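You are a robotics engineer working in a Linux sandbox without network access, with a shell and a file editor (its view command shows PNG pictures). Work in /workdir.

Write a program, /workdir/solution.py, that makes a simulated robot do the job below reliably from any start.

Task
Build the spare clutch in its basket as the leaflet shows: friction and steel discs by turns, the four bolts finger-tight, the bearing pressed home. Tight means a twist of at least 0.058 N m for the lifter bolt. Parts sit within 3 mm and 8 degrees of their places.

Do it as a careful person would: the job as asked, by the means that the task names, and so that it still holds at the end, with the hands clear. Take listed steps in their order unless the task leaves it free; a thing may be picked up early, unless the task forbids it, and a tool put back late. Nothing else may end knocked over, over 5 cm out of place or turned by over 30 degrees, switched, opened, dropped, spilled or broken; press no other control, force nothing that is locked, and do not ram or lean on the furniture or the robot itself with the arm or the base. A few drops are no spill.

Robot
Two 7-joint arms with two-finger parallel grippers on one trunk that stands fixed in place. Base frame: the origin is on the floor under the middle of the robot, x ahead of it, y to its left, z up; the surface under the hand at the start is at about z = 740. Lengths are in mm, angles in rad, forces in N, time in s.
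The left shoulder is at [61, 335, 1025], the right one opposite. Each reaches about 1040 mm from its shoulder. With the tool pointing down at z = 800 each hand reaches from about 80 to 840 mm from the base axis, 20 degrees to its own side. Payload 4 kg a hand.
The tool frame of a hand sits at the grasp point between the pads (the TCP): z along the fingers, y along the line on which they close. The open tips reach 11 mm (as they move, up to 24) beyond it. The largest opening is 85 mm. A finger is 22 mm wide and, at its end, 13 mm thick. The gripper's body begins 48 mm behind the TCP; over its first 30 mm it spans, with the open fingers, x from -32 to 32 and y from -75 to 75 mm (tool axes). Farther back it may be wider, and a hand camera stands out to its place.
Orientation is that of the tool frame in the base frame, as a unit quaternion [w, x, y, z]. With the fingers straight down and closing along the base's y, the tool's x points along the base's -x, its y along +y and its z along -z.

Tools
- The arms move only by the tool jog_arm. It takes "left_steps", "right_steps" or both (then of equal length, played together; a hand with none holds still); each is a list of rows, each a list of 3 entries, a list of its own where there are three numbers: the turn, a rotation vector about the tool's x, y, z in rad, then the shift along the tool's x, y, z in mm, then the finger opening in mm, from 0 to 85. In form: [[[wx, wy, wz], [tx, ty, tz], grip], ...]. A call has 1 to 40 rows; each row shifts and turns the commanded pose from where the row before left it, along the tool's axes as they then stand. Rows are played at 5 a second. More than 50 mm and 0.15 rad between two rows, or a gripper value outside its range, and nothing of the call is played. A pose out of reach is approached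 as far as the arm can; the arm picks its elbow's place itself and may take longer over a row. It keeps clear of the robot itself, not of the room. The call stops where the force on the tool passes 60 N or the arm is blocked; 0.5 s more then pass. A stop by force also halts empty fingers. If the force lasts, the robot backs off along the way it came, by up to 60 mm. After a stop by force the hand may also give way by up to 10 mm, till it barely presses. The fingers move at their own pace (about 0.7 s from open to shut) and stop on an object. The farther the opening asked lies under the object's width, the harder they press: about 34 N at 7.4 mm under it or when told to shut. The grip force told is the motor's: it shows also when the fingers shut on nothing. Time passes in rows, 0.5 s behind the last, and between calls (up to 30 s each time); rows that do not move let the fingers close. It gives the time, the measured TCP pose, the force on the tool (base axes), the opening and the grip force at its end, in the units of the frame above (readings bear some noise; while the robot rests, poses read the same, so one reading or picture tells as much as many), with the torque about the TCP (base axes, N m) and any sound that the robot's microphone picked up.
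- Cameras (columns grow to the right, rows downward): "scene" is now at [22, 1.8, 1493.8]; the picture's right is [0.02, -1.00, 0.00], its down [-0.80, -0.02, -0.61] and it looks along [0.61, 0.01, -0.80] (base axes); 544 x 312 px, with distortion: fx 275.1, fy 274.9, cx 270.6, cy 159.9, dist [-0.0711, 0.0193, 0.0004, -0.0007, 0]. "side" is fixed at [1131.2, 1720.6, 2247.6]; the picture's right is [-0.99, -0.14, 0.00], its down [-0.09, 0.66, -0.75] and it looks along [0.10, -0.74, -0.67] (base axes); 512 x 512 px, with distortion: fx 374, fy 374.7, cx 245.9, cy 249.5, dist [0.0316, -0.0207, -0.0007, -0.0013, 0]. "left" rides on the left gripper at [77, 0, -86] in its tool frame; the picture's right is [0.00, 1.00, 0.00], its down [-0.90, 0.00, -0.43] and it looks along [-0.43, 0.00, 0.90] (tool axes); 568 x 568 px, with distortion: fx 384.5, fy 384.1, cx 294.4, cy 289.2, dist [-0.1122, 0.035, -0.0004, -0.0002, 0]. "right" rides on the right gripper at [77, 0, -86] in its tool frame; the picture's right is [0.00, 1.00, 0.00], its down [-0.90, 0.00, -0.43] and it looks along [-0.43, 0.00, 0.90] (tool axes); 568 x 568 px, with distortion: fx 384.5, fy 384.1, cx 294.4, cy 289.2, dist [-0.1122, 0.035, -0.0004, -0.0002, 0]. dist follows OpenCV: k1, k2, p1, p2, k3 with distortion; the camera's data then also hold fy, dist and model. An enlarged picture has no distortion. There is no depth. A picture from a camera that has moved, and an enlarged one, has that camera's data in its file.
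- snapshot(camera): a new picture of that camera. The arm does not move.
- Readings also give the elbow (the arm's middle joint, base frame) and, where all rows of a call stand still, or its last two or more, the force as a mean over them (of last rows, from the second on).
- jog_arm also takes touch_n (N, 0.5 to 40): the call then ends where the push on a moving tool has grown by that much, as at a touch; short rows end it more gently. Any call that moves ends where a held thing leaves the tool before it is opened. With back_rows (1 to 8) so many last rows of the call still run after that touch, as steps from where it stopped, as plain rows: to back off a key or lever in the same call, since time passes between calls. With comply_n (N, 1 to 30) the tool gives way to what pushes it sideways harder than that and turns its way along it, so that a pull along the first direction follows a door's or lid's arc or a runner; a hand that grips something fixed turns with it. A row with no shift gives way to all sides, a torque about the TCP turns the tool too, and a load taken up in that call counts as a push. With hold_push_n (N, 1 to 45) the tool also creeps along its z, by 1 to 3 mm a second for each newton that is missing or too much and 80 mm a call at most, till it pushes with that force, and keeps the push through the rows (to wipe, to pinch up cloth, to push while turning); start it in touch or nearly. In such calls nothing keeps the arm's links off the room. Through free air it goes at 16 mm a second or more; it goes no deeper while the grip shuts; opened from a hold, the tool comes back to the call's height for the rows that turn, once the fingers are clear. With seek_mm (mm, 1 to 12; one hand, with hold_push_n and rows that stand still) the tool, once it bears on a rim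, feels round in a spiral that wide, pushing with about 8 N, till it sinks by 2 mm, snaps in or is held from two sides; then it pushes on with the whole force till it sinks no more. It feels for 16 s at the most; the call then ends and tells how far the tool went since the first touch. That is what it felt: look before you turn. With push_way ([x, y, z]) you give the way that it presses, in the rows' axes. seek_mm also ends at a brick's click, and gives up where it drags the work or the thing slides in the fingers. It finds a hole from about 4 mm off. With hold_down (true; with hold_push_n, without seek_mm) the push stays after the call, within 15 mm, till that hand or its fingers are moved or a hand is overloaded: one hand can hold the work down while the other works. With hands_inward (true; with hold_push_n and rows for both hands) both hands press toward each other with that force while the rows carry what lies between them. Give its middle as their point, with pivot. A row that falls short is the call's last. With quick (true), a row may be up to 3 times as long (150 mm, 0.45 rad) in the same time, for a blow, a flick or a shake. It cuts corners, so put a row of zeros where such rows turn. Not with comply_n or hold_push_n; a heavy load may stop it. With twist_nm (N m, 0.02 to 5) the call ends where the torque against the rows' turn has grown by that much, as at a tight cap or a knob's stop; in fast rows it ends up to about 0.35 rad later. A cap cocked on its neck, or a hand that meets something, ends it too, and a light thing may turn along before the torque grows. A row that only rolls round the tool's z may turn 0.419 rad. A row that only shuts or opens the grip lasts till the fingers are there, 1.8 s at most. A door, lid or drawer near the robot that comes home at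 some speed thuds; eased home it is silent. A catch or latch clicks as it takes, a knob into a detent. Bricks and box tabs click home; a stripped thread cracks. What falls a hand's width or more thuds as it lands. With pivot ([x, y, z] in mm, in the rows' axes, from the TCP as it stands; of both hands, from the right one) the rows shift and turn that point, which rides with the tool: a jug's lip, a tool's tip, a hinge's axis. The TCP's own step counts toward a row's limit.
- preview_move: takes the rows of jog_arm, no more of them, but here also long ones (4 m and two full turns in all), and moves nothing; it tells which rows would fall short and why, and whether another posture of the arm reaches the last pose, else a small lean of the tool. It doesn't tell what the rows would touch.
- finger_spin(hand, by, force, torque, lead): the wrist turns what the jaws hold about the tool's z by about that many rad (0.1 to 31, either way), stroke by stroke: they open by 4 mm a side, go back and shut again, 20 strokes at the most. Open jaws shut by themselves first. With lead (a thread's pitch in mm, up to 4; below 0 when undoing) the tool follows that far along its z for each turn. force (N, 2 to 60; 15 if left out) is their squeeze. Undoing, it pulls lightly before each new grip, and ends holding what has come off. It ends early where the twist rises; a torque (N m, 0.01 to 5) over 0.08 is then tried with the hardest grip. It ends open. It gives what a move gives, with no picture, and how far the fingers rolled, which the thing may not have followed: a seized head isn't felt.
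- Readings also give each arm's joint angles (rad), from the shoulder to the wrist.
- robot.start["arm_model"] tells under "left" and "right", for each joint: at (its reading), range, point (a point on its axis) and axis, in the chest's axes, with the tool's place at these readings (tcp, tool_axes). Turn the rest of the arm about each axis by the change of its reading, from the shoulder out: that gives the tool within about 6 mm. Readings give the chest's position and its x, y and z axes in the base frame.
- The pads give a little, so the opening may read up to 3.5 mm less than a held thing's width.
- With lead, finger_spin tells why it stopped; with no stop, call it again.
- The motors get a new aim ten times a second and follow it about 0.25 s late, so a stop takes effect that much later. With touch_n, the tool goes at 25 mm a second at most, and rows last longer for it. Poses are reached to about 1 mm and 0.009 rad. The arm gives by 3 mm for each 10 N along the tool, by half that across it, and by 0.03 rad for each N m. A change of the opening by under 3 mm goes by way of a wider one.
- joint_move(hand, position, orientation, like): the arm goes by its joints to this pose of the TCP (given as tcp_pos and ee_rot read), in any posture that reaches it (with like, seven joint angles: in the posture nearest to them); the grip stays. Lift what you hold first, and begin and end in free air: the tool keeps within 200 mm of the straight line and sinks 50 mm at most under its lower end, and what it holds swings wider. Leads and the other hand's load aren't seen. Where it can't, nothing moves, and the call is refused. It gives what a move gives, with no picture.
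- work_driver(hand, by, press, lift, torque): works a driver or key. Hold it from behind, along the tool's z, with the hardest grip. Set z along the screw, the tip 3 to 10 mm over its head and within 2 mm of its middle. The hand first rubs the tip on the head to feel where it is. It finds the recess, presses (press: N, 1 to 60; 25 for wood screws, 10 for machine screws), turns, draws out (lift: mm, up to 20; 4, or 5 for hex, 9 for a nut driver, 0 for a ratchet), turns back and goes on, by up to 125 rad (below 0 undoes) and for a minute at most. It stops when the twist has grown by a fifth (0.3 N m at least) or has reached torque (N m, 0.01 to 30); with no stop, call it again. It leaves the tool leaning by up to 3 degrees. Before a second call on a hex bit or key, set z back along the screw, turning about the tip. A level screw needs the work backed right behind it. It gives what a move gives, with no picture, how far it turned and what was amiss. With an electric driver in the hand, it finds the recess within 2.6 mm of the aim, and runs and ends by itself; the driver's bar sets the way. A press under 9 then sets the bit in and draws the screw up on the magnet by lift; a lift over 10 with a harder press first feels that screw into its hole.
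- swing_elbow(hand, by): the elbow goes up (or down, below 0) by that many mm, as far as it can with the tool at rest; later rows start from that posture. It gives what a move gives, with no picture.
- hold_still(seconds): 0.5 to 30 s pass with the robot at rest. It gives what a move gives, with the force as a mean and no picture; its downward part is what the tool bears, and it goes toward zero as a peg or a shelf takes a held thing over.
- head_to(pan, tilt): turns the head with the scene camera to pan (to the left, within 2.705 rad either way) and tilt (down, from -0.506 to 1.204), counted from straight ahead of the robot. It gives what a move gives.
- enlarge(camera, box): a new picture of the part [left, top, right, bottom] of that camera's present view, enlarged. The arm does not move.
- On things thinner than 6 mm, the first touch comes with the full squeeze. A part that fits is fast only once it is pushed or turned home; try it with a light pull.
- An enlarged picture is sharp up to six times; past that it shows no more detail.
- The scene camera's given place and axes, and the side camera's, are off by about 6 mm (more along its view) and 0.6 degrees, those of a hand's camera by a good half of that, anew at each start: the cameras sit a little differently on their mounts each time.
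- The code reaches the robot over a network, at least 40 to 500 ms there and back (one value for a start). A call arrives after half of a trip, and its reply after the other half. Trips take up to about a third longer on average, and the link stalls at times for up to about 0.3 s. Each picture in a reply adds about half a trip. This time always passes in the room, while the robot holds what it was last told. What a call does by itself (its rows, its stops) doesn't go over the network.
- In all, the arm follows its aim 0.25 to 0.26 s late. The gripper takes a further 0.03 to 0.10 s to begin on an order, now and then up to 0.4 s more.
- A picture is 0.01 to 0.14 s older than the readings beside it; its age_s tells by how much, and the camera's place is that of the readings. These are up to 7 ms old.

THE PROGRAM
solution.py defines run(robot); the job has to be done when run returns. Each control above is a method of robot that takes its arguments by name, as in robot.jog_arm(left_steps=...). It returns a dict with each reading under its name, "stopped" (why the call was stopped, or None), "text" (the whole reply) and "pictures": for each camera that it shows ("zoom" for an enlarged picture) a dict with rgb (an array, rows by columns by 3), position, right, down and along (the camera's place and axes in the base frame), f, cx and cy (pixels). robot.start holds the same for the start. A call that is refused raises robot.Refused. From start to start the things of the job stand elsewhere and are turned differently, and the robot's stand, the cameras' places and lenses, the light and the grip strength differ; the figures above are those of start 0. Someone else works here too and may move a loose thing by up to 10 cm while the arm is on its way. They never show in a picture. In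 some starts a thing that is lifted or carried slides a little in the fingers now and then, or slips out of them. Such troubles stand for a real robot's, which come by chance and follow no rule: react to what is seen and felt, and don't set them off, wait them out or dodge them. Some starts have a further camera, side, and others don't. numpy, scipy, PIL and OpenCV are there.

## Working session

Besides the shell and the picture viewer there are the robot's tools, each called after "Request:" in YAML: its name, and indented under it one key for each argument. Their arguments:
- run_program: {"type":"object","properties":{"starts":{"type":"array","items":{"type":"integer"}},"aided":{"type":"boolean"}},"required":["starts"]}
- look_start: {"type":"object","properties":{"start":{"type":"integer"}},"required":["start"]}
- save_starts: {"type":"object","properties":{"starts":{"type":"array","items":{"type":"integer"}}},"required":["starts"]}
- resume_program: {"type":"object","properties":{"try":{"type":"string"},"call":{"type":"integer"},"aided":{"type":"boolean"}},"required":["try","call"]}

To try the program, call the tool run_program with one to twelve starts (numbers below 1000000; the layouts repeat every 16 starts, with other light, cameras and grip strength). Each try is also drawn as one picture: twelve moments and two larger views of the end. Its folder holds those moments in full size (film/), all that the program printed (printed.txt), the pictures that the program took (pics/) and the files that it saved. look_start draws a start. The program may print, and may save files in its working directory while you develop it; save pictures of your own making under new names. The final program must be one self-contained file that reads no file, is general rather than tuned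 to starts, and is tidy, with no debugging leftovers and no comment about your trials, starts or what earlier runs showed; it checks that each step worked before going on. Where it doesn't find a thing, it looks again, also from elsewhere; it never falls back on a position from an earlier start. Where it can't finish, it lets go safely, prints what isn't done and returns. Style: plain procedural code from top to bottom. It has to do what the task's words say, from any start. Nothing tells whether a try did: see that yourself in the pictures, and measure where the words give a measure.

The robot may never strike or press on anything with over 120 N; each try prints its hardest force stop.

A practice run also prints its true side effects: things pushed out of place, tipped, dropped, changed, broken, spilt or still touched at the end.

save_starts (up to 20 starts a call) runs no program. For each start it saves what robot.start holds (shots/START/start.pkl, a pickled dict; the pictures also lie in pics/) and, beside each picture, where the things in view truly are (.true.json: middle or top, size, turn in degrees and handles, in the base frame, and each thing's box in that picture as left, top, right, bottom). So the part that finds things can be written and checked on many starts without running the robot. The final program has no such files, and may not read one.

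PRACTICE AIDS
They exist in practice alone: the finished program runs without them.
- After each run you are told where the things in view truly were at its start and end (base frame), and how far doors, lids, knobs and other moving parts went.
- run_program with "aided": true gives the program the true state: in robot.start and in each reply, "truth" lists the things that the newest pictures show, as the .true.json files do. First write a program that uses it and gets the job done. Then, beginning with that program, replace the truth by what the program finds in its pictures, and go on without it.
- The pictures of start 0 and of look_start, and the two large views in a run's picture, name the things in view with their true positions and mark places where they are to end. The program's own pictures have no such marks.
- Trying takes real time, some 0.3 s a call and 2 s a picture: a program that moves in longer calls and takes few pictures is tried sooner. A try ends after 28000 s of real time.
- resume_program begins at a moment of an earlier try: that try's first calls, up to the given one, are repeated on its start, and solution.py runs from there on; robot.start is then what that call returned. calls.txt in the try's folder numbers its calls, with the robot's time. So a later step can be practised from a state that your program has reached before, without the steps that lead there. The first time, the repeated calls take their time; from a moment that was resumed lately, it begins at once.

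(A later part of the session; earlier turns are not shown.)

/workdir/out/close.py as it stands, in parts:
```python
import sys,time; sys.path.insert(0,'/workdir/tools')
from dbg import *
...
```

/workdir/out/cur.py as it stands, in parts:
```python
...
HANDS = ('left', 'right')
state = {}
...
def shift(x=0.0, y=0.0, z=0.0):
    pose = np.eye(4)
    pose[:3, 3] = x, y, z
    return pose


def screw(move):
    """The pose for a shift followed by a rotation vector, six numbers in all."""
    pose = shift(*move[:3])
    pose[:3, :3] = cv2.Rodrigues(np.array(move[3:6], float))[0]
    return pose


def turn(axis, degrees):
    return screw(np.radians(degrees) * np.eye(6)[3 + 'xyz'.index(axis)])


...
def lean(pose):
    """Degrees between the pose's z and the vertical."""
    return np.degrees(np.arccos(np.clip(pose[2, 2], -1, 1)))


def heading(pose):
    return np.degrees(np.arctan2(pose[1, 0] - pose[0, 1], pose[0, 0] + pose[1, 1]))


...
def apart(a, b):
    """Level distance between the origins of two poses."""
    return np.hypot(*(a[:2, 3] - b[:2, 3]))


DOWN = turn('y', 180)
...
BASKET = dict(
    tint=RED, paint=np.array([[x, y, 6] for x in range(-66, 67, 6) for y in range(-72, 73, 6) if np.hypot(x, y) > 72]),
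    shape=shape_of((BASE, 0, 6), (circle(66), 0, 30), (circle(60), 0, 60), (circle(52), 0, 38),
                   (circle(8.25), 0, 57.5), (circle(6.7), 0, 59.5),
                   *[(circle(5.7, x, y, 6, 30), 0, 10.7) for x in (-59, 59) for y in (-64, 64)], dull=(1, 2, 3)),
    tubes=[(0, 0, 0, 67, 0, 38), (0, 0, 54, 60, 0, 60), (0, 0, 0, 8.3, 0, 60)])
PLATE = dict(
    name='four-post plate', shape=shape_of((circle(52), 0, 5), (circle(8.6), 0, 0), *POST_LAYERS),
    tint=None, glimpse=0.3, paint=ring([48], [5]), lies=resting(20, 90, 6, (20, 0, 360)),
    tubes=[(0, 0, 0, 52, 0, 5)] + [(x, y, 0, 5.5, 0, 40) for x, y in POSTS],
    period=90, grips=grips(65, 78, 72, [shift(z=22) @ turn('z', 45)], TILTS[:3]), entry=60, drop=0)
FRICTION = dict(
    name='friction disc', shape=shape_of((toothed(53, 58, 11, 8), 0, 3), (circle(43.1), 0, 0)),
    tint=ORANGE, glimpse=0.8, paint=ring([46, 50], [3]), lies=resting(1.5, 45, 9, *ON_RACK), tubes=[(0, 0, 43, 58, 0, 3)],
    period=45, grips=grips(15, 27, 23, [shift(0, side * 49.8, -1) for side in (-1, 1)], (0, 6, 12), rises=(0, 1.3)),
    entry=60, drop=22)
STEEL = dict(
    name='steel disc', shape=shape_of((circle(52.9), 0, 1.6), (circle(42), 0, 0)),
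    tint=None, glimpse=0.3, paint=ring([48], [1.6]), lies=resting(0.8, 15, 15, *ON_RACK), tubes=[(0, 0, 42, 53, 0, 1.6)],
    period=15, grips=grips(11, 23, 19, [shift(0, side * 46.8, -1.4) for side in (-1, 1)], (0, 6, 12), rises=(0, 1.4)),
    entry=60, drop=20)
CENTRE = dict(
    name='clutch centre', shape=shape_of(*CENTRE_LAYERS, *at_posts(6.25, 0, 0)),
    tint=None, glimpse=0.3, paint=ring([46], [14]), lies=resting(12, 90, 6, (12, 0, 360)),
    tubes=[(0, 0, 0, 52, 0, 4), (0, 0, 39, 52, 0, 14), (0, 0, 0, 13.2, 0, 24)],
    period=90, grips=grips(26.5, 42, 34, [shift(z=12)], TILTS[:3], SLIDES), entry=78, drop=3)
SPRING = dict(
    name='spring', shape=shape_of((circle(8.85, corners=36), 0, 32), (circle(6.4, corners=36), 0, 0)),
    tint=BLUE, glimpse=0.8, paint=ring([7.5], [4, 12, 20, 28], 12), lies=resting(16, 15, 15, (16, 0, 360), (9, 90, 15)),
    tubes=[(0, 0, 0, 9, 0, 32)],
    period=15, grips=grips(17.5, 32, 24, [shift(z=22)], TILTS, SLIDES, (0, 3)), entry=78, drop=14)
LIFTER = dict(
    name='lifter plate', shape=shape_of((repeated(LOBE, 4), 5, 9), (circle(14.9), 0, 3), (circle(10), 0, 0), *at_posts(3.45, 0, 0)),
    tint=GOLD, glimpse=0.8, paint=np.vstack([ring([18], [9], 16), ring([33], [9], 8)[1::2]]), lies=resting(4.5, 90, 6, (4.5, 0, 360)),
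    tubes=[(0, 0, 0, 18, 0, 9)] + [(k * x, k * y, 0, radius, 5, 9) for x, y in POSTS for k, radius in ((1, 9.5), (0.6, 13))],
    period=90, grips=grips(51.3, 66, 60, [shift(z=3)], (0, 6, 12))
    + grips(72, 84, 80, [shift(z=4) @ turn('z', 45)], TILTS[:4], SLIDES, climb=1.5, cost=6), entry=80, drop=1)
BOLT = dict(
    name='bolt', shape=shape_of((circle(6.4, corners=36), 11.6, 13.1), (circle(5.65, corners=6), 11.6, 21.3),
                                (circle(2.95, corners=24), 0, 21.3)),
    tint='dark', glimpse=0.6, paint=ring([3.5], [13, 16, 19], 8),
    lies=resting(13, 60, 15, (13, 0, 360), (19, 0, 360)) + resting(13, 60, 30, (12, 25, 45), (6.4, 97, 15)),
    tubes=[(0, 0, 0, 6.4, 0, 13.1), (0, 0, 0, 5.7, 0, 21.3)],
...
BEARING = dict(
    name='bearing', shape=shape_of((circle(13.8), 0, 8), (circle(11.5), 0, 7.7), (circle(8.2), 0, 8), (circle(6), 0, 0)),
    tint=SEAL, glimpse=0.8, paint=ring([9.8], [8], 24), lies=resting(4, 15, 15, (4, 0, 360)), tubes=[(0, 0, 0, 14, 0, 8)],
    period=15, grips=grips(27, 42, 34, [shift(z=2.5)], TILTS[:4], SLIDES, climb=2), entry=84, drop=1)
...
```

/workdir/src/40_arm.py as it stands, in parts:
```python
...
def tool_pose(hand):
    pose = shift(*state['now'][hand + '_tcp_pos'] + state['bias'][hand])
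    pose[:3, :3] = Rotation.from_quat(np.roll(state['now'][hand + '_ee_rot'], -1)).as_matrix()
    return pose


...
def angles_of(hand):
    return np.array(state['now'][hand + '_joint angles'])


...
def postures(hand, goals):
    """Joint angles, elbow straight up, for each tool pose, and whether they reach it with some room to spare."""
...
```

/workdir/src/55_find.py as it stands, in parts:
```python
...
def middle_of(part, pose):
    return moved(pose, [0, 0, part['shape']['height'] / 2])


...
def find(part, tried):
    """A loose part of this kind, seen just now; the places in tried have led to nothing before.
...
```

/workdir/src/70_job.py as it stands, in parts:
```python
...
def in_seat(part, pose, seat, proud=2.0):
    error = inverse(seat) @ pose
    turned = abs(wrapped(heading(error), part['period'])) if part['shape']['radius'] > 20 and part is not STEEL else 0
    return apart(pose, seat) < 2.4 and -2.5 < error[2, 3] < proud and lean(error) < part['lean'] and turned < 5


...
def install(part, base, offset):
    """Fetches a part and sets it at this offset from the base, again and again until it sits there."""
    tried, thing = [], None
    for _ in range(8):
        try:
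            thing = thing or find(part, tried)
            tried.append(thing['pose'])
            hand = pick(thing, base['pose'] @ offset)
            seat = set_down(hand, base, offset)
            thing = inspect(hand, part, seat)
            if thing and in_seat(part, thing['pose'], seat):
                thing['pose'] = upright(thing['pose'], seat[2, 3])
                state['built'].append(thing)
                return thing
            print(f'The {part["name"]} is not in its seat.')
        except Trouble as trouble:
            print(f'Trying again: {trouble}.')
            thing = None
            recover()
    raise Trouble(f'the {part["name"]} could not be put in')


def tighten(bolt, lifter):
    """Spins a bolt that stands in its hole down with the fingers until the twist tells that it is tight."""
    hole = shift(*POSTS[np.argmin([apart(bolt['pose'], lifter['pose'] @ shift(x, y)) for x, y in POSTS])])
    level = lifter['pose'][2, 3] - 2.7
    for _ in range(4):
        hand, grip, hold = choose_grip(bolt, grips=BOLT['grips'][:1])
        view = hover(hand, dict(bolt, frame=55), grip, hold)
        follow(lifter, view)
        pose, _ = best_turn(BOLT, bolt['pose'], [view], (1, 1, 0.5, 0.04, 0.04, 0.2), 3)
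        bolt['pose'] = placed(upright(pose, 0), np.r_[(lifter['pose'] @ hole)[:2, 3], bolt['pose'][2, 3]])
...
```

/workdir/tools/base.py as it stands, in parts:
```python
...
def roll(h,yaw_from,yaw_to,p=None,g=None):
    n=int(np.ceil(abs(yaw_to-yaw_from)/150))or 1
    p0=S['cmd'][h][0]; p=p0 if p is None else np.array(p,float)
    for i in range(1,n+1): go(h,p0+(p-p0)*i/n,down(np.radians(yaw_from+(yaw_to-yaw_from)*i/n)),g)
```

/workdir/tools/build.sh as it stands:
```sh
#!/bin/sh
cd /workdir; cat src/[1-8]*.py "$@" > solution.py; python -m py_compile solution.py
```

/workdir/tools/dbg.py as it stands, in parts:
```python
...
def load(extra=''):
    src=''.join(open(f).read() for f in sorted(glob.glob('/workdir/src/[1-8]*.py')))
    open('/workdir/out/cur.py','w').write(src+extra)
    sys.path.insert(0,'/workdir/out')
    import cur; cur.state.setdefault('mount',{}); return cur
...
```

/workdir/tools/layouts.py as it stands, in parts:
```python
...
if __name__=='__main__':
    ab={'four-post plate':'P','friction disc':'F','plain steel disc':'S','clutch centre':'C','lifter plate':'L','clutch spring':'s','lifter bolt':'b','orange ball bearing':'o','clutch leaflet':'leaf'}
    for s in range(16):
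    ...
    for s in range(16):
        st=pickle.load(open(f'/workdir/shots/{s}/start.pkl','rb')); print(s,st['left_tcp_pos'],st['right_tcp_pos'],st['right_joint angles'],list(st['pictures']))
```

```bash
cd /workdir && cat > tools/devtail.py <<'E'

# ================= development only
import pickle as _pk, time as _tm, traceback as _tb, io as _io, base64 as _b64, zlib as _zl, builtins as _bi
np.set_printoptions(precision=2,suppress=True,linewidth=200)
_LOG=open('log.txt','w'); _N=[0,0]; TRUTH={}; RESUME=None
_KINDS=dict(BASKET=BASKET,PLATE=PLATE,FRICTION=FRICTION,STEEL=STEEL,CENTRE=CENTRE,CORE=CORE,SPRING=SPRING,LIFTER=LIFTER,BOLT=BOLT,BEARING=BEARING)
def kind(part): return next((k for k,v in _KINDS.items() if v is part),'?')
def log(*a): _bi.print(*a,file=_LOG,flush=True)
def print(*a): log('PRINT',*a); _bi.print('%.0f'%state['now']['time_s'],*a)
def ps(P): return '(%.1f %.1f %.1f h%.1f l%.1f)'%(*P[:3,3],heading(P) if P[2,2]>0 else heading(P@DOWN),min(lean(P),180-lean(P)))
_TN=dict(PLATE='four-post',FRICTION='friction',STEEL='steel',CENTRE='centre',CORE='centre',SPRING='spring',LIFTER='lifter plate',BOLT='bolt',BEARING='bearing',BASKET='basket')
def tr(part,pose):
    c=[t for t in TRUTH.get('last') or [] if _TN[kind(part)] in t['name']]
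    if not c: return ''
    m=middle_of(part,pose); t=min(c,key=lambda t:np.linalg.norm(m-t['centre']))
    return 'T[%s z%s y%s t%s]'%(np.round(m-t['centre'],1)[:2],t['foot_top_z'],t['yaw'],t['tilt'])
_call=call
def call(control,**a):
    _N[0]+=1
    try: r=_call(control,**a)
    except Exception as e:
        log('  ',_N[0],control,'EXC',e); raise
    h=a.get('hand') or a.get('camera') or ('left' if 'left_steps' in a else 'right')
    if h in HANDS and control!='enlarge':
        e=''
        if control=='joint_move': e=' e%s'%(np.array(r[h+'_tcp_pos'])-a['position']).round(1)+(' DQ%.2f'%np.abs(angles_of(h)-a['like']).max() if np.abs(angles_of(h)-a['like']).max()>0.1 else '')
        log('    %d %.0f %s %s %s w%.1f/%.0f F%s%s %s %s %s'%(_N[0],r['time_s'],{'jog_arm':'jog','joint_move':'jm'}.get(control,control),h[0],ps(tool_pose(h)),r[h+'_grip_width'],r[h+'_grasp_force'],np.array(r[h+'_force']).round(0).astype(int),e,('STOP '+r['stopped'][:130].split(';')[0]) if r['stopped'] else '',('HEARD %s'%r['heard']) if r.get('heard') else '',('rolled %s/%s M%s'%(r.get('fingers rolled'),r.get('strokes'),r[h+'_moment'])) if control=='finger_spin' else ''))
    T=r.get('truth')
    if T: TRUTH['last']=T['things'] if isinstance(T,dict) else T
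    if 'pictures' in r and r['pictures']: TRUTH['pic']=r['pictures']
    return r
class _P(_pk.Pickler):
    def persistent_id(s,o):
        if isinstance(o,dict):
            if 'image' in o and 'lens' in o: return 'view'
            for k,v in _KINDS.items():
                if v is o: return k
        if o is state.get('robot'): return 'view'
class _U(_pk.Unpickler):
    def persistent_load(s,k): return _KINDS.get(k)
def dumps(o):
    b=_io.BytesIO(); _P(b,4).dump(o); return b.getvalue()
def loads(b): return _U(_io.BytesIO(b)).load()
def small_state():
    s={k:v for k,v in state.items() if k not in('now','whole')}
    s['now']={k:v for k,v in state['now'].items() if k not in('pictures','truth','text','arm_model')}
    s['whole']={h:dict(state['whole'][h],rgb=np.zeros(state['whole'][h]['rgb'].shape[:2]+(0,))) for h in HANDS}
    return s
_picture_of=picture_of
def picture_of(hand,point,radius):
    v=_picture_of(hand,point,radius); _N[1]+=1; v['n']=_N[1]
    p=dict(TRUTH['pic']['zoom']); rgb=p.pop('rgb'); cv2.imwrite('v%03d.png'%_N[1],rgb[:,:,::-1],[cv2.IMWRITE_PNG_COMPRESSION,1])
    open('v%03d.pkl'%_N[1],'wb').write(dumps(dict(pic=p,hand=hand,tool=v['tool'],opening=v['opening'],point=point,radius=radius,truth=TRUTH.get('last'),state=small_state(),by=[f.name for f in _tb.extract_stack() if f.name not in('w','picture_of')][-3:])))
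    log('    %d pic v%03d'%(_N[0],_N[1])); return v
_DEPTH=[0]; _RET=[]; _POS=[0]; _QUIET=[0]
def _wrap(name,before=None,after=None,top=False,quiet=False):
    f=globals().get(name)
    if f is None: return
    def w(*a,**k):
        outer=top and _DEPTH[0]==0
        if outer:
            _POS[0]+=1
            if _POS[0]<=len(_RET): return _RET[_POS[0]-1]
            if name!='survey':
                open('ck%04d.pkl'%_N[0],'wb').write(dumps((small_state(),_RET,_N)))
                log('== call %d t%.0f cpu%.0f %s %s'%(_N[0],state['now']['time_s'],_tm.process_time(),name,kind(a[0]) if name=='install' else ''))
        if before and not _QUIET[0]: log('  '+name,before(*a,**k))
        _DEPTH[0]+=top; _QUIET[0]+=quiet
        try: r=f(*a,**k)
        except Trouble as e:
            if not getattr(e,'seen',0): e.seen=1; log('  TROUBLE in',name,e)
            raise
        finally: _DEPTH[0]-=top; _QUIET[0]-=quiet
        if after and not _QUIET[0]: log('  '+name,'->',after(r,*a,**k))
        if outer: _RET.append(r)
        return r
    globals()[name]=w
def _g(grip): return 'w%.0f c%.1f'%(grip['width'],grip['cost'])
exec(open('/dev/null').read()) if 0 else None
_wrap('calibrate',after=lambda r,h:(h,ps(state['bench']),state['mount'][h][:3,3],state['bias'][h]),top=True)
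_wrap('solve_mount',after=lambda r,*a:'%s %.2f'%(ps(r[1]),r[2]))
_wrap('find_basket',after=lambda r,*a:'%.2f %s'%(r[0],ps(r[1])))
_wrap('survey',top=True)
_wrap('notice',quiet=True,after=lambda r,v,*a,**k:' '.join('%s%s%.2f'%(kind(t['part'])[:3],ps(t['pose']),t['merit']) for t in state['things'] if t.get('view') is v)+' | %d'%len(state['things']))
_wrap('find',after=lambda r,p,*a,**k:'%s %s %s'%(kind(p),ps(r['pose']),tr(p,r['pose'])))
_wrap('closer',quiet=True,after=lambda r,p,*a,**k:'%s %s %.2f %s'%(kind(p),ps(r[0]),r[1],tr(p,r[0])))
_wrap('best_turn',quiet=True,after=lambda r,p,*a,**k:'%s %s %.2f %s'%(kind(p),ps(r[0]),r[1],tr(p,r[0])))
_wrap('refine',after=lambda r,p,q,*a,**k:'%s %s from %s %.2f %s'%(kind(p),ps(r[0]),ps(q),r[1],tr(p,r[0])))
_wrap('likeness',after=lambda r,p,*a,**k:'%s %.2f'%(kind(p),r))
_wrap('choose_grip',after=lambda r,t,*a,**k:'%s %s %s'%(r[0],_g(r[1]),ps(t['pose']@r[2])))
_HS=[]
_fit_edges=fit_edges
def fit_edges(*a,**k):
    r=_fit_edges(*a,**k); _HS.append(r); del _HS[:-40]; return r
def _hb(h,v): _HS.clear(); return ps(v['tool']@state['held'][h]['in hand'])
def _ha(r,h,v):
    P=v['tool']@state['held'][h]['in hand']; return '%s %s %s'%(ps(P),' '.join('%s%.2f'%(np.r_[m[:3],np.degrees(m[3:6])].round(1),s[0]) for m,s in _HS[:2]+sorted(_HS[2:],key=lambda f:-f[1][0])[:1]),tr(state['held'][h]['part'],P))
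_wrap('check_hold',before=_hb,after=_ha)
_wrap('pick',after=lambda r,*a,**k:r)
_wrap('set_down',after=lambda r,*a,**k:ps(r))
_wrap('inspect',after=lambda r,h,p,s,*a,**k:('%s seat %s in=%s'%(ps(r['pose']),ps(s),in_seat(p,r['pose'],s)) if r else None))
for _n in ('install','tighten','true_up','press_home','final_check'): _wrap(_n,top=True)
for _n in ('travel','look','recover','close_in'): _wrap(_n)
_begin=begin
def begin(robot):
    if RESUME is None: return _begin(robot)
    s,ret,n=loads(_zl.decompress(_b64.b64decode(RESUME)))
    state.update(s); state['robot']=robot; state['built']=[t for t in state['built'] if t['part'] is not CORE]
    state['now'].update({k:v for k,v in robot.start.items()}); _RET[:]=ret; _N[:]=n
_run=run
def run(robot):
    try: _run(robot)
    except Exception: log(_tb.format_exc()); _bi.print(_tb.format_exc()[-600:])
    log('END',state['now']['time_s'],state['now'].get('hardest press of base, trunk or arm so far'),'cpu',_tm.process_time())
E
sed -i "/exec(open('\/dev\/null')/d" tools/devtail.py
cat > tools/resume.sh <<'E'
#!/bin/sh
# usage: resume.sh runs/NNN/ckXXXX.pkl
cd /workdir; python -c "
import sys,zlib,base64
print('RESUME=%r'%base64.b64encode(zlib.compress(open(sys.argv[1],'rb').read())).decode())" $1 > out/resume_tail.py
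tools/build.sh tools/devtail.py out/resume_tail.py
E
chmod +x tools/resume.sh; tools/build.sh tools/devtail.py && cd /tmp && OMP_NUM_THREADS=1 python - <<'E'
import sys,time,pickle; sys.path.insert(0,'/workdir')
t=time.time(); import solution as m; print(time.time()-t)
class R: pass
r=R(); r.start=pickle.load(open('/workdir/shots/0/start.pkl','rb')); r.Refused=KeyError
t=time.time(); m.begin(r); print(time.time()-t, m.ps(m.state['bench']))
print(len(m.dumps((m.small_state(),[],[0,0]))))
E
```

```text
1.544837474822998
3.1268510818481445 (538.0 9.0 740.0 h0.0 l0.0)
4819
```

```bash
cd /workdir && cat tools/layouts.py | head -30; cat > tools/fake.py <<'E'
"""kinematic dry run with truth for vision: python tools/fake.py STARTS"""
import sys,os,glob,json,pickle,time,traceback,numpy as np
sys.path.insert(0,'/workdir/tools'); import dbg
m=dbg.load(); S=m.state
BASK={0:(535,20),1:(585,70),2:(435,70),3:(485,20),4:(535,20),5:(535,70),6:(585,-30),7:(535,20),8:(635,70),9:(435,70),10:(335,70),11:(485,70),12:(535,-30),13:(535,70),14:(535,20),15:(485,70)}
NM={'four-post plate':m.PLATE,'friction disc':m.FRICTION,'plain steel disc':m.STEEL,'clutch centre':m.CENTRE,'lifter plate':m.LIFTER,'clutch spring':m.SPRING,'lifter bolt':m.BOLT}
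def truth(n):
    al={}
    for f in glob.glob('/workdir/shots/%d/pics/*.true.json'%n):
        for t in json.load(open(f))['things']: al[t['name'],tuple(t['centre'])]=t
    for f in glob.glob('/workdir/runs/014_start%d/v0*.pkl'%n):
        for t in pickle.load(open(f,'rb'))['truth'] or []:
            if not any(k[0]==t['name'] and np.linalg.norm(np.subtract(k[1],t['centre']))<5 for k in al): al[t['name'],tuple(t['centre'])]=t
    out=[]
    for t in al.values():
        p=m.BEARING if 'bearing' in t['name'] else NM.get(t['name'])
        if p is None: continue
        sl=np.eye(4)
        if t['tilt']>3 and p in (m.FRICTION,m.STEEL): sl=m.turn('y',t['tilt']*(1 if t['centre'][0]>BASK[n][0]+(150 if p is m.FRICTION else -20) else -1))
        out.append(dict(part=p,pose=m.shift(*t['centre'])@sl@m.turn('z',t['yaw'])@m.shift(z=-p['shape']['height']/2),merit=1,level=740))
    return out
class Robot:
    class Refused(Exception): pass
    def __init__(s,n):
        s.start=pickle.load(open('/workdir/shots/%d/start.pkl'%n,'rb')); s.r={k:v for k,v in s.start.items()}; s.r['stopped']=None; s.n=0; s.big=0
    def put(s,h,P,q): s.r[h+'_tcp_pos']=P[:3,3].copy(); s.r[h+'_ee_rot']=np.roll(m.Rotation.from_matrix(P[:3,:3]).as_quat(),1); s.r[h+'_joint angles']=q; s.n+=1; return s.r
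    def joint_move(s,hand,position,orientation,like):
        P=m.shift(*position); P[:3,:3]=m.Rotation.from_quat(np.roll(orientation,-1)).as_matrix(); s.r['stopped']=None
        return s.put(hand,P,like)
    def jog_arm(s,left_steps=None,right_steps=None,**k):
        h='left' if left_steps else 'right'; P=m.tool_pose(h); s.r['stopped']=None
        for w,t,g in left_steps or right_steps:
            assert np.linalg.norm(t)<=50 and np.linalg.norm(w)<=0.15
            P=P@m.screw([*t,*w])
        s.r[h+'_grip_width']=g if g>0 else s.w
        q,ok=m.postures(h,P)
        if not ok[0]: print('   JOG out of reach',h,P[:3,3])
        return s.put(h,P,q[0])
    def finger_spin(s,hand,**k): s.r.update({'fingers rolled':30,'stopped':'the twist',hand+'_grip_width':16}); return s.r
def main(n):
    r=Robot(n); T=truth(n); bench=m.shift(*BASK[n],740)
    print('=====',n,len(T),'things')
    m.find_basket=lambda *a,**k:(1,bench); m.solve_mount=lambda *a:(np.eye(4),bench,1)
    m.picture_of=lambda h,p,rad:dict(hand=h,tool=m.tool_pose(h),told=m.tool_pose(h)@m.EYE,point=p)
    def notice(view,point,reach):
        for t in T:
            if np.abs(t['pose'][:2,3]-point[:2]).max()<reach:
                t['view']=view
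                if not any(t is o for o in S['things']): S['things'].append(t)
    m.notice=notice
    m.closer=lambda part,views,spot,*a:(min((t for t in T if t['part'] is part),key=lambda t:m.apart(t['pose'],spot))['pose'],1)
    m.check_hold=m.follow=m.hide=lambda *a,**k:None; m.best_turn=m.refine=lambda part,pose,*a,**k:(pose,1); m.likeness=lambda p,*a:0 if p is m.FRICTION and S.get('cur') is m.STEEL else 1
    def squeeze(h,g,*a,**k): r.w=g['width']; return O['squeeze'](h,g,*a,**k)
    def pick(t,*a,**k):
        S['cur']=t['part']; h=O['pick'](t,*a,**k); T[:]=[o for o in T if o is not t]; r.w=0
        g=S['held'][h]['grip']
        if g['cost']>0 or V: print('  ',t['part']['name'],t['pose'][:2,3].round(),h,'w%.0f cost %.1f'%(g['width'],g['cost']),'tilt %.0f'%(180-m.lean(m.tool_pose(h))))
        return h
    m.squeeze,m.pick=squeeze,pick
    t=time.time()
    try: m.run(r)
    except Exception: print(traceback.format_exc()[-900:])
    print('calls',r.n,'cpu %.0f'%(time.time()-t))
O=dict(squeeze=m.squeeze,pick=m.pick); V=os.environ.get('V')
for n in sys.argv[1:]: main(int(n))
E
OMP_NUM_THREADS=1 timeout 550 python tools/fake.py 0
```

```text
import json, numpy as np, pickle
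def things(s):
    seen=[]
    for c in ('right','scene','left','side'):
        try: T=json.load(open(f'/workdir/shots/{s}/pics/000_{c}.true.json'))
        except Exception as e: continue
        T=T['things'] if isinstance(T,dict) else T
        for t in T:
            if not any(u['name']==t['name'] and u['centre']==t['centre'] for u in seen): seen.append(t)
    return seen
def basket(s):
    F=sorted([t['centre'] for t in things(s) if 'friction' in t['name']],key=lambda c:c[1])
    m=np.array(F[1])-[150,175,0]
    return np.array([round((m[0]-35)/50)*50+35,round((m[1]-20)/50)*50+20,0.])
if __name__=='__main__':
    ab={'four-post plate':'P','friction disc':'F','plain steel disc':'S','clutch centre':'C','lifter plate':'L','clutch spring':'s','lifter bolt':'b','orange ball bearing':'o','clutch leaflet':'leaf'}
    for s in range(16):
        B=basket(s); T=sorted(things(s),key=lambda t:t['name'])
        print(s,B[:2],' '.join('%s(%d,%d%s)'%(ab.get(t['name'],t['name']),*(np.array(t['centre'])-B)[:2],',t%d'%t['tilt'] if t['tilt']>1 else '') for t in T))
    st=pickle.load(open('/workdir/shots/0/start.pkl','rb'))
    for h in ('left','right'):
        for k,v in st['arm_model'][h].items(): print(h,k,v)
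    print([t for t in things(3) if 'leaf' in t['name']])
    for s in range(16):
        st=pickle.load(open(f'/workdir/shots/{s}/start.pkl','rb')); print(s,st['left_tcp_pos'],st['right_tcp_pos'],st['right_joint angles'],list(st['pictures']))
===== 0 16 things
   friction disc [685.  50.] right w15 cost 2.6 tilt 0
   friction disc [685. 195.] left w15 cost 5.6 tilt 12
   friction disc [685. 340.] left w15 cost 2.6 tilt 0
   lifter plate [ 786. -278.] right w51 cost 1.5 tilt 6
Trying again: no bearing is to be seen.
Trying again: no bearing is to be seen.
Trying again: no bearing is to be seen.
Trying again: no bearing is to be seen.
Trying again: no bearing is to be seen.
Trying again: no bearing is to be seen.
Trying again: no bearing is to be seen.
Trying again: no bearing is to be seen.
Not finished: the bearing could not be put in.
calls 752 cpu 94
```

```bash
cd /workdir && python - <<'E'
import glob,pickle
for n in (0,1,2,3,5,6,8,10,12,14,15):
    s=set()
    for f in glob.glob('/workdir/runs/014_start%d/v0*.pkl'%n):
        for t in pickle.load(open(f,'rb'))['truth'] or []:
            if 'bear' in t['name']: s.add((t['name'],tuple(t['centre'])))
    print(n,s)
E
python tools/layouts.py | head -16 | cut -c1-260; cat runs/014_start0/printed.txt | tail -5; ls runs/014_start0/pics | head
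```

```text
0 set()
1 set()
2 set()
3 set()
5 set()
6 set()
8 set()
10 {('orange ball bearing', (418.0, -238.0, 744.0))}
12 set()
14 set()
15 set()
0 [535.  20.] C(108,-143) s(-43,-288) s(147,-276) s(-101,-327) s(172,-427) P(-50,-187) F(150,320) F(150,175) F(150,30) b(-111,-417) b(-29,-448) b(105,-411) b(47,-295) L(251,-298) S(-26,368,t9) S(-29,158)
1 [585.  70.] C(128,-131) s(288,-436) s(-112,-111) s(114,-446) s(-61,-434) P(-24,-232) F(164,322) F(150,175) F(150,30) b(-28,-528) b(66,-449) b(139,-235) b(63,-228) L(158,-327) S(-18,303) S(-20,180)
2 [435.  70.] C(140,-166) s(75,-263) s(-56,-320) s(-108,-69) s(199,-337) P(-3,-174) F(150,320) F(150,175) F(150,30) b(-116,-246) b(-59,-361) b(25,-282) b(112,-259) L(71,-498) S(-18,316) S(-19,181)
3 [485.  20.] C(143,-133) s(154,-390) s(280,-364) s(36,-328) s(24,-460) P(-40,-177) F(150,320) F(150,175) F(150,30) b(-25,-449) b(-98,-519) b(75,-455) b(151,-447) L(258,-268) S(6,366,t7) S(-11,162)
4 [535.  20.] C(106,-140) s(25,-286) s(-78,-436) s(187,-141) s(63,-247) P(-42,-132) F(150,320) F(150,175) F(150,30) b(-99,-239) b(-26,-489) b(-28,-337) b(-9,-237) L(247,-310) S(-47,317) S(-25,158)
5 [535.  70.] C(140,-135) s(-92,-82) s(109,-347) s(39,-317) s(139,-253) P(-37,-185) F(168,331) F(150,175) F(150,30) b(127,-403) b(-57,-432) b(2,-304) b(154,-456) L(319,-308) S(-12,343) S(-24,162)
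6 [585. -30.] C(154,-149) s(-29,-488) s(-109,-79) s(99,-432) s(-18,-304) P(-13,-181) F(150,320) F(150,175) F(150,30) b(-75,-339) b(33,-286) b(99,-336) b(120,-296,t28) L(110,-271) S(-21,331) S(-49,149,t7)
7 [535.  20.] C(127,-161) s(213,-304) s(-64,-497) s(278,-278) s(173,-393) P(-26,-183) F(150,320) F(150,175) F(150,30) b(44,-306) b(-28,-273) b(-68,-267) b(-69,-343) L(107,-304) S(-24,348) S(-12,159)
8 [635.  70.] C(85,-155) s(113,-416) s(9,-490) s(-104,-21) s(62,-292) P(-49,-180) F(137,323) F(150,175) F(150,30) b(-28,-295) b(116,-286) b(-96,-345) b(-8,-446) L(287,-300) S(-16,366,t9) S(-18,183)
9 [435.  70.] C(150,-176) s(33,-280) s(-24,-344) s(-57,-473) s(258,-336) P(-21,-169) F(173,334) F(150,175) F(150,30) b(-81,-297) b(-93,-345) b(100,-401) b(-8,-310) L(143,-495) S(-20,320) S(-12,167)
10 [335.  70.] C(153,-173) s(-85,-297) s(235,-321) s(-48,-440) s(-100,24) P(18,-180) F(162,352,t10) F(150,175) F(150,30) b(16,-362) b(24,-311) b(-20,-291) L(301,-282) o(83,-308) S(-50,333) S(-22,149)
11 [485.  70.] C(140,-153) s(88,-259) s(85,-494) s(68,-339) s(148,-369) P(-8,-176) F(176,318) F(150,175) F(150,30) b(22,-271) b(-69,-470) b(132,-500) b(-58,-272) L(148,-286) S(-26,318) S(-14,164)
12 [535. -30.] C(127,-163) s(-15,-276) s(-47,-429) s(223,-240) s(79,-472) P(-39,-135) F(138,365,t9) F(150,175) F(150,30) b(43,-213) b(-65,-242) b(64,-336) b(60,-385) L(174,-407) S(-11,302) S(-19,166)
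13 [535.  70.] C(156,-143) s(-54,-324) s(40,-279) s(-34,-283) s(47,-510) P(-62,-182) F(165,325) F(150,175) F(150,30) b(-16,-480) b(-78,-430) b(81,-357) b(150,-252) L(152,-331) S(-21,318) S(-13,179)
14 [535.  20.] C(148,-137) s(81,-273) s(59,-492) s(283,-380) s(-4,-431) P(-11,-172) F(150,320) F(150,175) F(150,30) b(-30,-357) b(2,-324) b(20,-385) b(206,-413) L(190,-274) S(-12,355,t12) S(-18,225)
15 [485.  70.] C(158,-138) s(-37,-112) s(176,-452) s(212,-239) s(280,-276) P(-30,-200) F(174,347,t9) F(133,175) F(150,30) b(-12,-293) b(-47,-462) b(118,-303) b(65,-404,t4) L(178,-379) S(-18,366,t9) S(-28,165)
000_left.json
000_left.png
000_right.json
000_right.png
000_scene.json
000_scene.png
000_side.json
000_side.png
004_zoom.json
004_zoom.png
```

```bash
cd /workdir && python - <<'E'
import re
p='src/70_job.py'; s=open(p).read()
s=s.replace("""        try:
            thing = thing or find(part, tried)
            tried.append(thing['pose'])
""","""        thing = thing or find(part, tried)
        try:
            tried.append(thing['pose'])
""")
open(p,'w').write(s)
p='tools/fake.py'; s=open(p).read()
s=s.replace("    return out\n","    if not any(t['part'] is m.BEARING for t in out): out.append(dict(part=m.BEARING,pose=m.shift(BASK[n][0]+330,BASK[n][1]-220,740),merit=1,level=740))\n    return out\n")
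open(p,'w').write(s)
E
tools/build.sh tools/devtail.py; (OMP_NUM_THREADS=1 python tools/fake.py 0 1 2 3 4 5 6 7 > out/f0.txt 2>&1 &) ; sleep 3; (OMP_NUM_THREADS=1 python tools/fake.py 8 9 10 11 12 13 14 15 > out/f1.txt 2>&1 &)
```

```text
(no output)
```

Request:
run_program:
  starts: [0,3,10]
  aided: true

```text
start 0: the program ran to its end; ended at 1930 s after 629 calls; force stops 0; side effects: none; picture: runs/015_start0/film.png
truly, at the start (base frame, mm): four-post plate middle [485.0, -167.0, 760.0], turned -17.0 degrees; friction disc middle [685.0, 340.0, 753.0], turned -68.0 degrees; plain steel disc middle [509.0, 388.0, 749.0], turned -80.0 degrees; friction disc middle [685.0, 195.0, 753.0], turned -62.0 degrees; plain steel disc middle [506.0, 178.0, 753.0], turned -91.0 degrees; friction disc middle [685.0, 50.0, 753.0], turned -56.0 degrees; clutch centre middle [643.0, -123.0, 752.0], turned 21.0 degrees; lifter plate middle [786.0, -278.0, 744.0], turned -130.0 degrees; clutch spring middle [492.0, -268.0, 756.0], turned -57.0 degrees; clutch spring middle [682.0, -256.0, 756.0], turned 116.0 degrees; clutch spring middle [434.0, -307.0, 756.0], turned 55.0 degrees; clutch spring middle [707.0, -407.0, 756.0], turned 109.0 degrees; lifter bolt middle [424.0, -397.0, 751.0], turned 94.0 degrees; lifter bolt middle [506.0, -428.0, 751.0], turned 153.0 degrees; lifter bolt middle [640.0, -391.0, 751.0], turned 147.0 degrees; lifter bolt middle [582.0, -275.0, 751.0], turned 125.0 degrees
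truly, at the end (base frame, mm): four-post plate middle [535.0, 20.0, 798.0], turned 1.0 degrees; friction disc middle [535.0, 20.0, 793.0], turned -44.0 degrees; plain steel disc middle [535.0, 19.0, 791.0], turned -93.0 degrees; friction disc middle [535.0, 20.0, 784.0], turned -45.0 degrees; plain steel disc middle [535.0, 20.0, 787.0], turned -76.0 degrees; friction disc middle [535.0, 20.0, 789.0], turned -45.0 degrees; clutch centre middle [535.0, 20.0, 796.0], turned 1.0 degrees; lifter plate middle [534.0, 19.0, 820.0], turned -90.0 degrees; clutch spring middle [515.0, 38.0, 804.0], turned 120.0 degrees; clutch spring middle [515.0, 0.0, 804.0], turned 36.0 degrees; clutch spring middle [553.0, 1.0, 804.0], turned -171.0 degrees; lifter bolt middle [516.0, 1.0, 822.0], turned -173.0 degrees; lifter bolt middle [554.0, 39.0, 822.0], turned -73.0 degrees; lifter bolt middle [554.0, 1.0, 822.0], turned -93.0 degrees; lifter bolt middle [516.0, 39.0, 822.0], turned -88.0 degrees; orange ball bearing middle [535.0, 19.0, 823.0], turned 134.0 degrees
199 Trying again: the friction disc has slipped.
391 Trying again: the left hand was stopped as it rose: stopped in row 4 (left hand): the held thing left the tool; the commanded pose is now the measured one.
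1650 The bearing is not in its seat.
1924 Not finished: no bearing is to be seen.

start 3: the program ran to its end; ended at 867 s after 326 calls; force stops 0; side effects: none; picture: runs/015_start3/film.png
truly, at the start (base frame, mm): four-post plate middle [445.0, -157.0, 760.0], turned -56.0 degrees; friction disc middle [635.0, 340.0, 753.0], turned -68.0 degrees; plain steel disc middle [491.0, 386.0, 747.0], turned -90.0 degrees; friction disc middle [635.0, 195.0, 753.0], turned -62.0 degrees; plain steel disc middle [474.0, 182.0, 753.0], turned -86.0 degrees; friction disc middle [635.0, 50.0, 753.0], turned -56.0 degrees; clutch centre middle [628.0, -113.0, 752.0], turned 86.0 degrees; lifter plate middle [743.0, -248.0, 744.0], turned -112.0 degrees; clutch spring middle [639.0, -370.0, 756.0], turned -140.0 degrees; clutch spring middle [765.0, -344.0, 756.0], turned 60.0 degrees; clutch spring middle [521.0, -308.0, 756.0], turned -38.0 degrees; clutch spring middle [509.0, -440.0, 756.0], turned 41.0 degrees; lifter bolt middle [460.0, -429.0, 751.0], turned -45.0 degrees; lifter bolt middle [387.0, -499.0, 751.0], turned -97.0 degrees; lifter bolt middle [560.0, -435.0, 751.0], turned 0.0 degrees; lifter bolt middle [636.0, -427.0, 751.0], turned -99.0 degrees
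truly, at the end (base frame, mm): four-post plate middle [485.0, 20.0, 798.0], turned 0.0 degrees; friction disc middle [485.0, 20.0, 793.0], turned -135.0 degrees; plain steel disc middle [484.0, 20.0, 791.0], turned -150.0 degrees; friction disc middle [485.0, 19.0, 789.0], turned -45.0 degrees; plain steel disc middle [485.0, 20.0, 787.0], turned -101.0 degrees; friction disc middle [485.0, 20.0, 784.0], turned -45.0 degrees; clutch centre middle [628.0, -113.0, 752.0], turned 86.0 degrees; lifter plate middle [743.0, -248.0, 744.0], turned -112.0 degrees; clutch spring middle [639.0, -370.0, 756.0], turned -140.0 degrees; clutch spring middle [765.0, -344.0, 756.0], turned 60.0 degrees; clutch spring middle [521.0, -308.0, 756.0], turned -38.0 degrees; clutch spring middle [509.0, -440.0, 756.0], turned 41.0 degrees; lifter bolt middle [460.0, -429.0, 751.0], turned -45.0 degrees; lifter bolt middle [387.0, -499.0, 751.0], turned -97.0 degrees; lifter bolt middle [560.0, -435.0, 751.0], turned 0.0 degrees; orange ball bearing middle [655.0, -300.0, 744.0], turned 177.0 degrees
561 Trying again: the friction disc has slipped.
862 Not finished: no friction disc is to be seen.

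start 10: the program ran to its end; ended at 638 s after 295 calls; force stops 0; side effects: none; picture: runs/015_start10/film.png
truly, at the start (base frame, mm): four-post plate middle [353.0, -110.0, 760.0], turned -87.0 degrees; friction disc middle [497.0, 422.0, 751.0], turned -63.0 degrees; plain steel disc middle [285.0, 403.0, 753.0], turned -86.0 degrees; friction disc middle [485.0, 245.0, 753.0], turned -62.0 degrees; plain steel disc middle [313.0, 219.0, 753.0], turned -89.0 degrees; friction disc middle [485.0, 100.0, 753.0], turned -56.0 degrees; clutch centre middle [488.0, -103.0, 752.0], turned -1.0 degrees; lifter plate middle [636.0, -212.0, 744.0], turned 146.0 degrees; clutch spring middle [250.0, -227.0, 756.0], turned -98.0 degrees; clutch spring middle [570.0, -251.0, 756.0], turned 9.0 degrees; clutch spring middle [287.0, -370.0, 756.0], turned 127.0 degrees; clutch spring middle [235.0, 94.0, 756.0], turned 152.0 degrees; lifter bolt middle [351.0, -292.0, 751.0], turned 124.0 degrees; lifter bolt middle [359.0, -241.0, 751.0], turned -139.0 degrees; lifter bolt middle [315.0, -221.0, 751.0], turned 48.0 degrees; orange ball bearing middle [418.0, -238.0, 744.0], turned -67.0 degrees
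truly, at the end (base frame, mm): four-post plate middle [335.0, 70.0, 798.0], turned -90.0 degrees; friction disc middle [334.0, 70.0, 793.0], turned -135.0 degrees; plain steel disc middle [336.0, 70.0, 791.0], turned -145.0 degrees; friction disc middle [334.0, 70.0, 789.0], turned -135.0 degrees; plain steel disc middle [335.0, 70.0, 787.0], turned -87.0 degrees; friction disc middle [335.0, 71.0, 784.0], turned -45.0 degrees; clutch centre middle [335.0, 70.0, 796.0], turned 0.0 degrees; lifter plate middle [636.0, -212.0, 744.0], turned 146.0 degrees; clutch spring middle [315.0, 89.0, 804.0], turned -125.0 degrees; clutch spring middle [316.0, 51.0, 804.0], turned 3.0 degrees; clutch spring middle [354.0, 51.0, 804.0], turned 132.0 degrees; clutch spring middle [354.0, 89.0, 804.0], turned 125.0 degrees; lifter bolt middle [351.0, -292.0, 751.0], turned 124.0 degrees; lifter bolt middle [259.0, -174.0, 751.0], turned -116.0 degrees; lifter bolt middle [359.0, -241.0, 751.0], turned -139.0 degrees; lifter bolt middle [315.0, -221.0, 751.0], turned 48.0 degrees
626 Trying again: no clear way for the right arm.
634 Not finished: no clear way for the right arm.
```

```bash
cd /workdir; cat out/f0.txt out/f1.txt | grep -v "^   friction.*tilt 0" | cut -c1-200 | head -120
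```

```text
===== 0 17 things
   friction disc [685. 195.] left w15 cost 5.6 tilt 12
   lifter plate [ 786. -278.] right w51 cost 1.5 tilt 6
Trying again: no hand can get at the bearing.
Trying again: no hand can get at the bearing.
Trying again: no hand can get at the bearing.
Not finished: no bearing is to be seen.
calls 314 cpu 46
===== 1 17 things
   friction disc [735. 100.] left w15 cost 1.5 tilt 6
   steel disc [565. 250.] left w11 cost 2.8 tilt 0
   friction disc [735. 245.] left w15 cost 5.6 tilt 12
   spring [ 873. -366.] right w18 cost 6.0 tilt 24
   bolt [ 557. -458.] right w10 cost 8.8 tilt 24
Trying again: no hand can get at the bearing.
Trying again: no hand can get at the bearing.
Trying again: no hand can get at the bearing.
Not finished: no bearing is to be seen.
calls 322 cpu 68
===== 2 17 things
   friction disc [585. 100.] right w15 cost 3.0 tilt 12
   friction disc [585. 245.] left w15 cost 5.6 tilt 12
   bolt [ 376. -291.] right w10 cost 5.0 tilt 0
Trying again: no hand can get at the bearing.
Trying again: no hand can get at the bearing.
Trying again: no hand can get at the bearing.
Not finished: no bearing is to be seen.
calls 320 cpu 68
===== 3 17 things
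   friction disc [635.  50.] right w15 cost 3.0 tilt 12
   friction disc [635. 195.] left w15 cost 5.6 tilt 12
   friction disc [635. 340.] left w15 cost 4.1 tilt 6
   spring [ 765. -344.] right w18 cost 3.0 tilt 12
   bolt [ 387. -499.] right w10 cost 6.0 tilt 24
Trying again: no hand can get at the bearing.
Trying again: no hand can get at the bearing.
Trying again: no hand can get at the bearing.
Not finished: no bearing is to be seen.
calls 316 cpu 95
===== 4 17 things
   friction disc [685. 195.] left w15 cost 5.6 tilt 12
   friction disc [685. 340.] left w15 cost 5.6 tilt 12
   lifter plate [ 782. -290.] right w51 cost 1.5 tilt 6
Trying again: no hand can get at the bearing.
Trying again: no hand can get at the bearing.
Trying again: no hand can get at the bearing.
Not finished: no bearing is to be seen.
calls 316 cpu 66
===== 5 17 things
Trying again: the right arm does not reach.
   friction disc [685. 245.] left w15 cost 5.6 tilt 12
   friction disc [685. 100.] left w15 cost 1.5 tilt 6
   lifter plate [ 854. -238.] right w72 cost 17.6 tilt 24
Trying again: no clear way for the right arm.
Not finished: no lifter plate is to be seen.
calls 222 cpu 56
===== 6 17 things
   steel disc [536. 119.] left w11 cost 2.8 tilt 7
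   friction disc [735. 145.] left w15 cost 5.6 tilt 12
   friction disc [735. 290.] left w15 cost 5.6 tilt 12
Trying again: no hand can get at the bearing.
Trying again: no hand can get at the bearing.
Trying again: no hand can get at the bearing.
Not finished: no bearing is to be seen.
calls 317 cpu 66
===== 7 17 things
   friction disc [685. 195.] left w15 cost 5.6 tilt 12
   friction disc [685. 340.] left w15 cost 5.6 tilt 12
   spring [ 813. -258.] right w18 cost 3.0 tilt 12
Trying again: no hand can get at the bearing.
Trying again: no hand can get at the bearing.
Trying again: no hand can get at the bearing.
Not finished: no bearing is to be seen.
calls 315 cpu 54
===== 8 17 things
   friction disc [785. 100.] left w15 cost 3.0 tilt 12
   friction disc [785. 245.] left w15 cost 5.6 tilt 12
   friction disc [772. 393.] left w15 cost 3.0 tilt 12
   spring [531.  49.] right w18 cost 3.0 tilt 12
   spring [ 697. -222.] right w18 cost 3.0 tilt 12
Trying again: no hand can get at the lifter plate.
Trying again: no hand can get at the lifter plate.
Trying again: no hand can get at the lifter plate.
Not finished: no lifter plate is to be seen.
calls 225 cpu 43
===== 9 17 things
   friction disc [585. 100.] right w15 cost 3.0 tilt 12
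   friction disc [585. 245.] left w15 cost 5.6 tilt 12
Trying again: no hand can get at the bearing.
Trying again: no hand can get at the bearing.
Trying again: no hand can get at the bearing.
Not finished: no bearing is to be seen.
calls 316 cpu 53
===== 10 17 things
   steel disc [313. 219.] left w11 cost 1.5 tilt 6
   friction disc [485. 245.] left w15 cost 5.6 tilt 12
   steel disc [285. 403.] left w11 cost 3.0 tilt 12
   spring [ 250. -227.] right w18 cost 3.0 tilt 12
   spring [ 287. -370.] right w18 cost 3.0 tilt 12
   lifter plate [ 636. -212.] right w51 cost 1.5 tilt 6
Trying again: no clear way for the right arm.
Not finished: no lifter plate is to be seen.
calls 221 cpu 57
===== 11 17 things
Trying again: the right arm does not reach.
   friction disc [635. 245.] left w15 cost 5.6 tilt 12
   friction disc [635. 100.] left w15 cost 1.5 tilt 6
Trying again: no hand can get at the bearing.
Trying again: no hand can get at the bearing.
Trying again: no hand can get at the bearing.
Not finished: no bearing is to be seen.
calls 315 cpu 69
===== 12 17 things
   friction disc [685.   0.] right w15 cost 3.0 tilt 12
   friction disc [685. 145.] left w15 cost 5.6 tilt 12
Trying again: no hand can get at the bearing.
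Trying again: no hand can get at the bearing.
Trying again: no hand can get at the bearing.
Not finished: no bearing is to be seen.
calls 316 cpu 75
```

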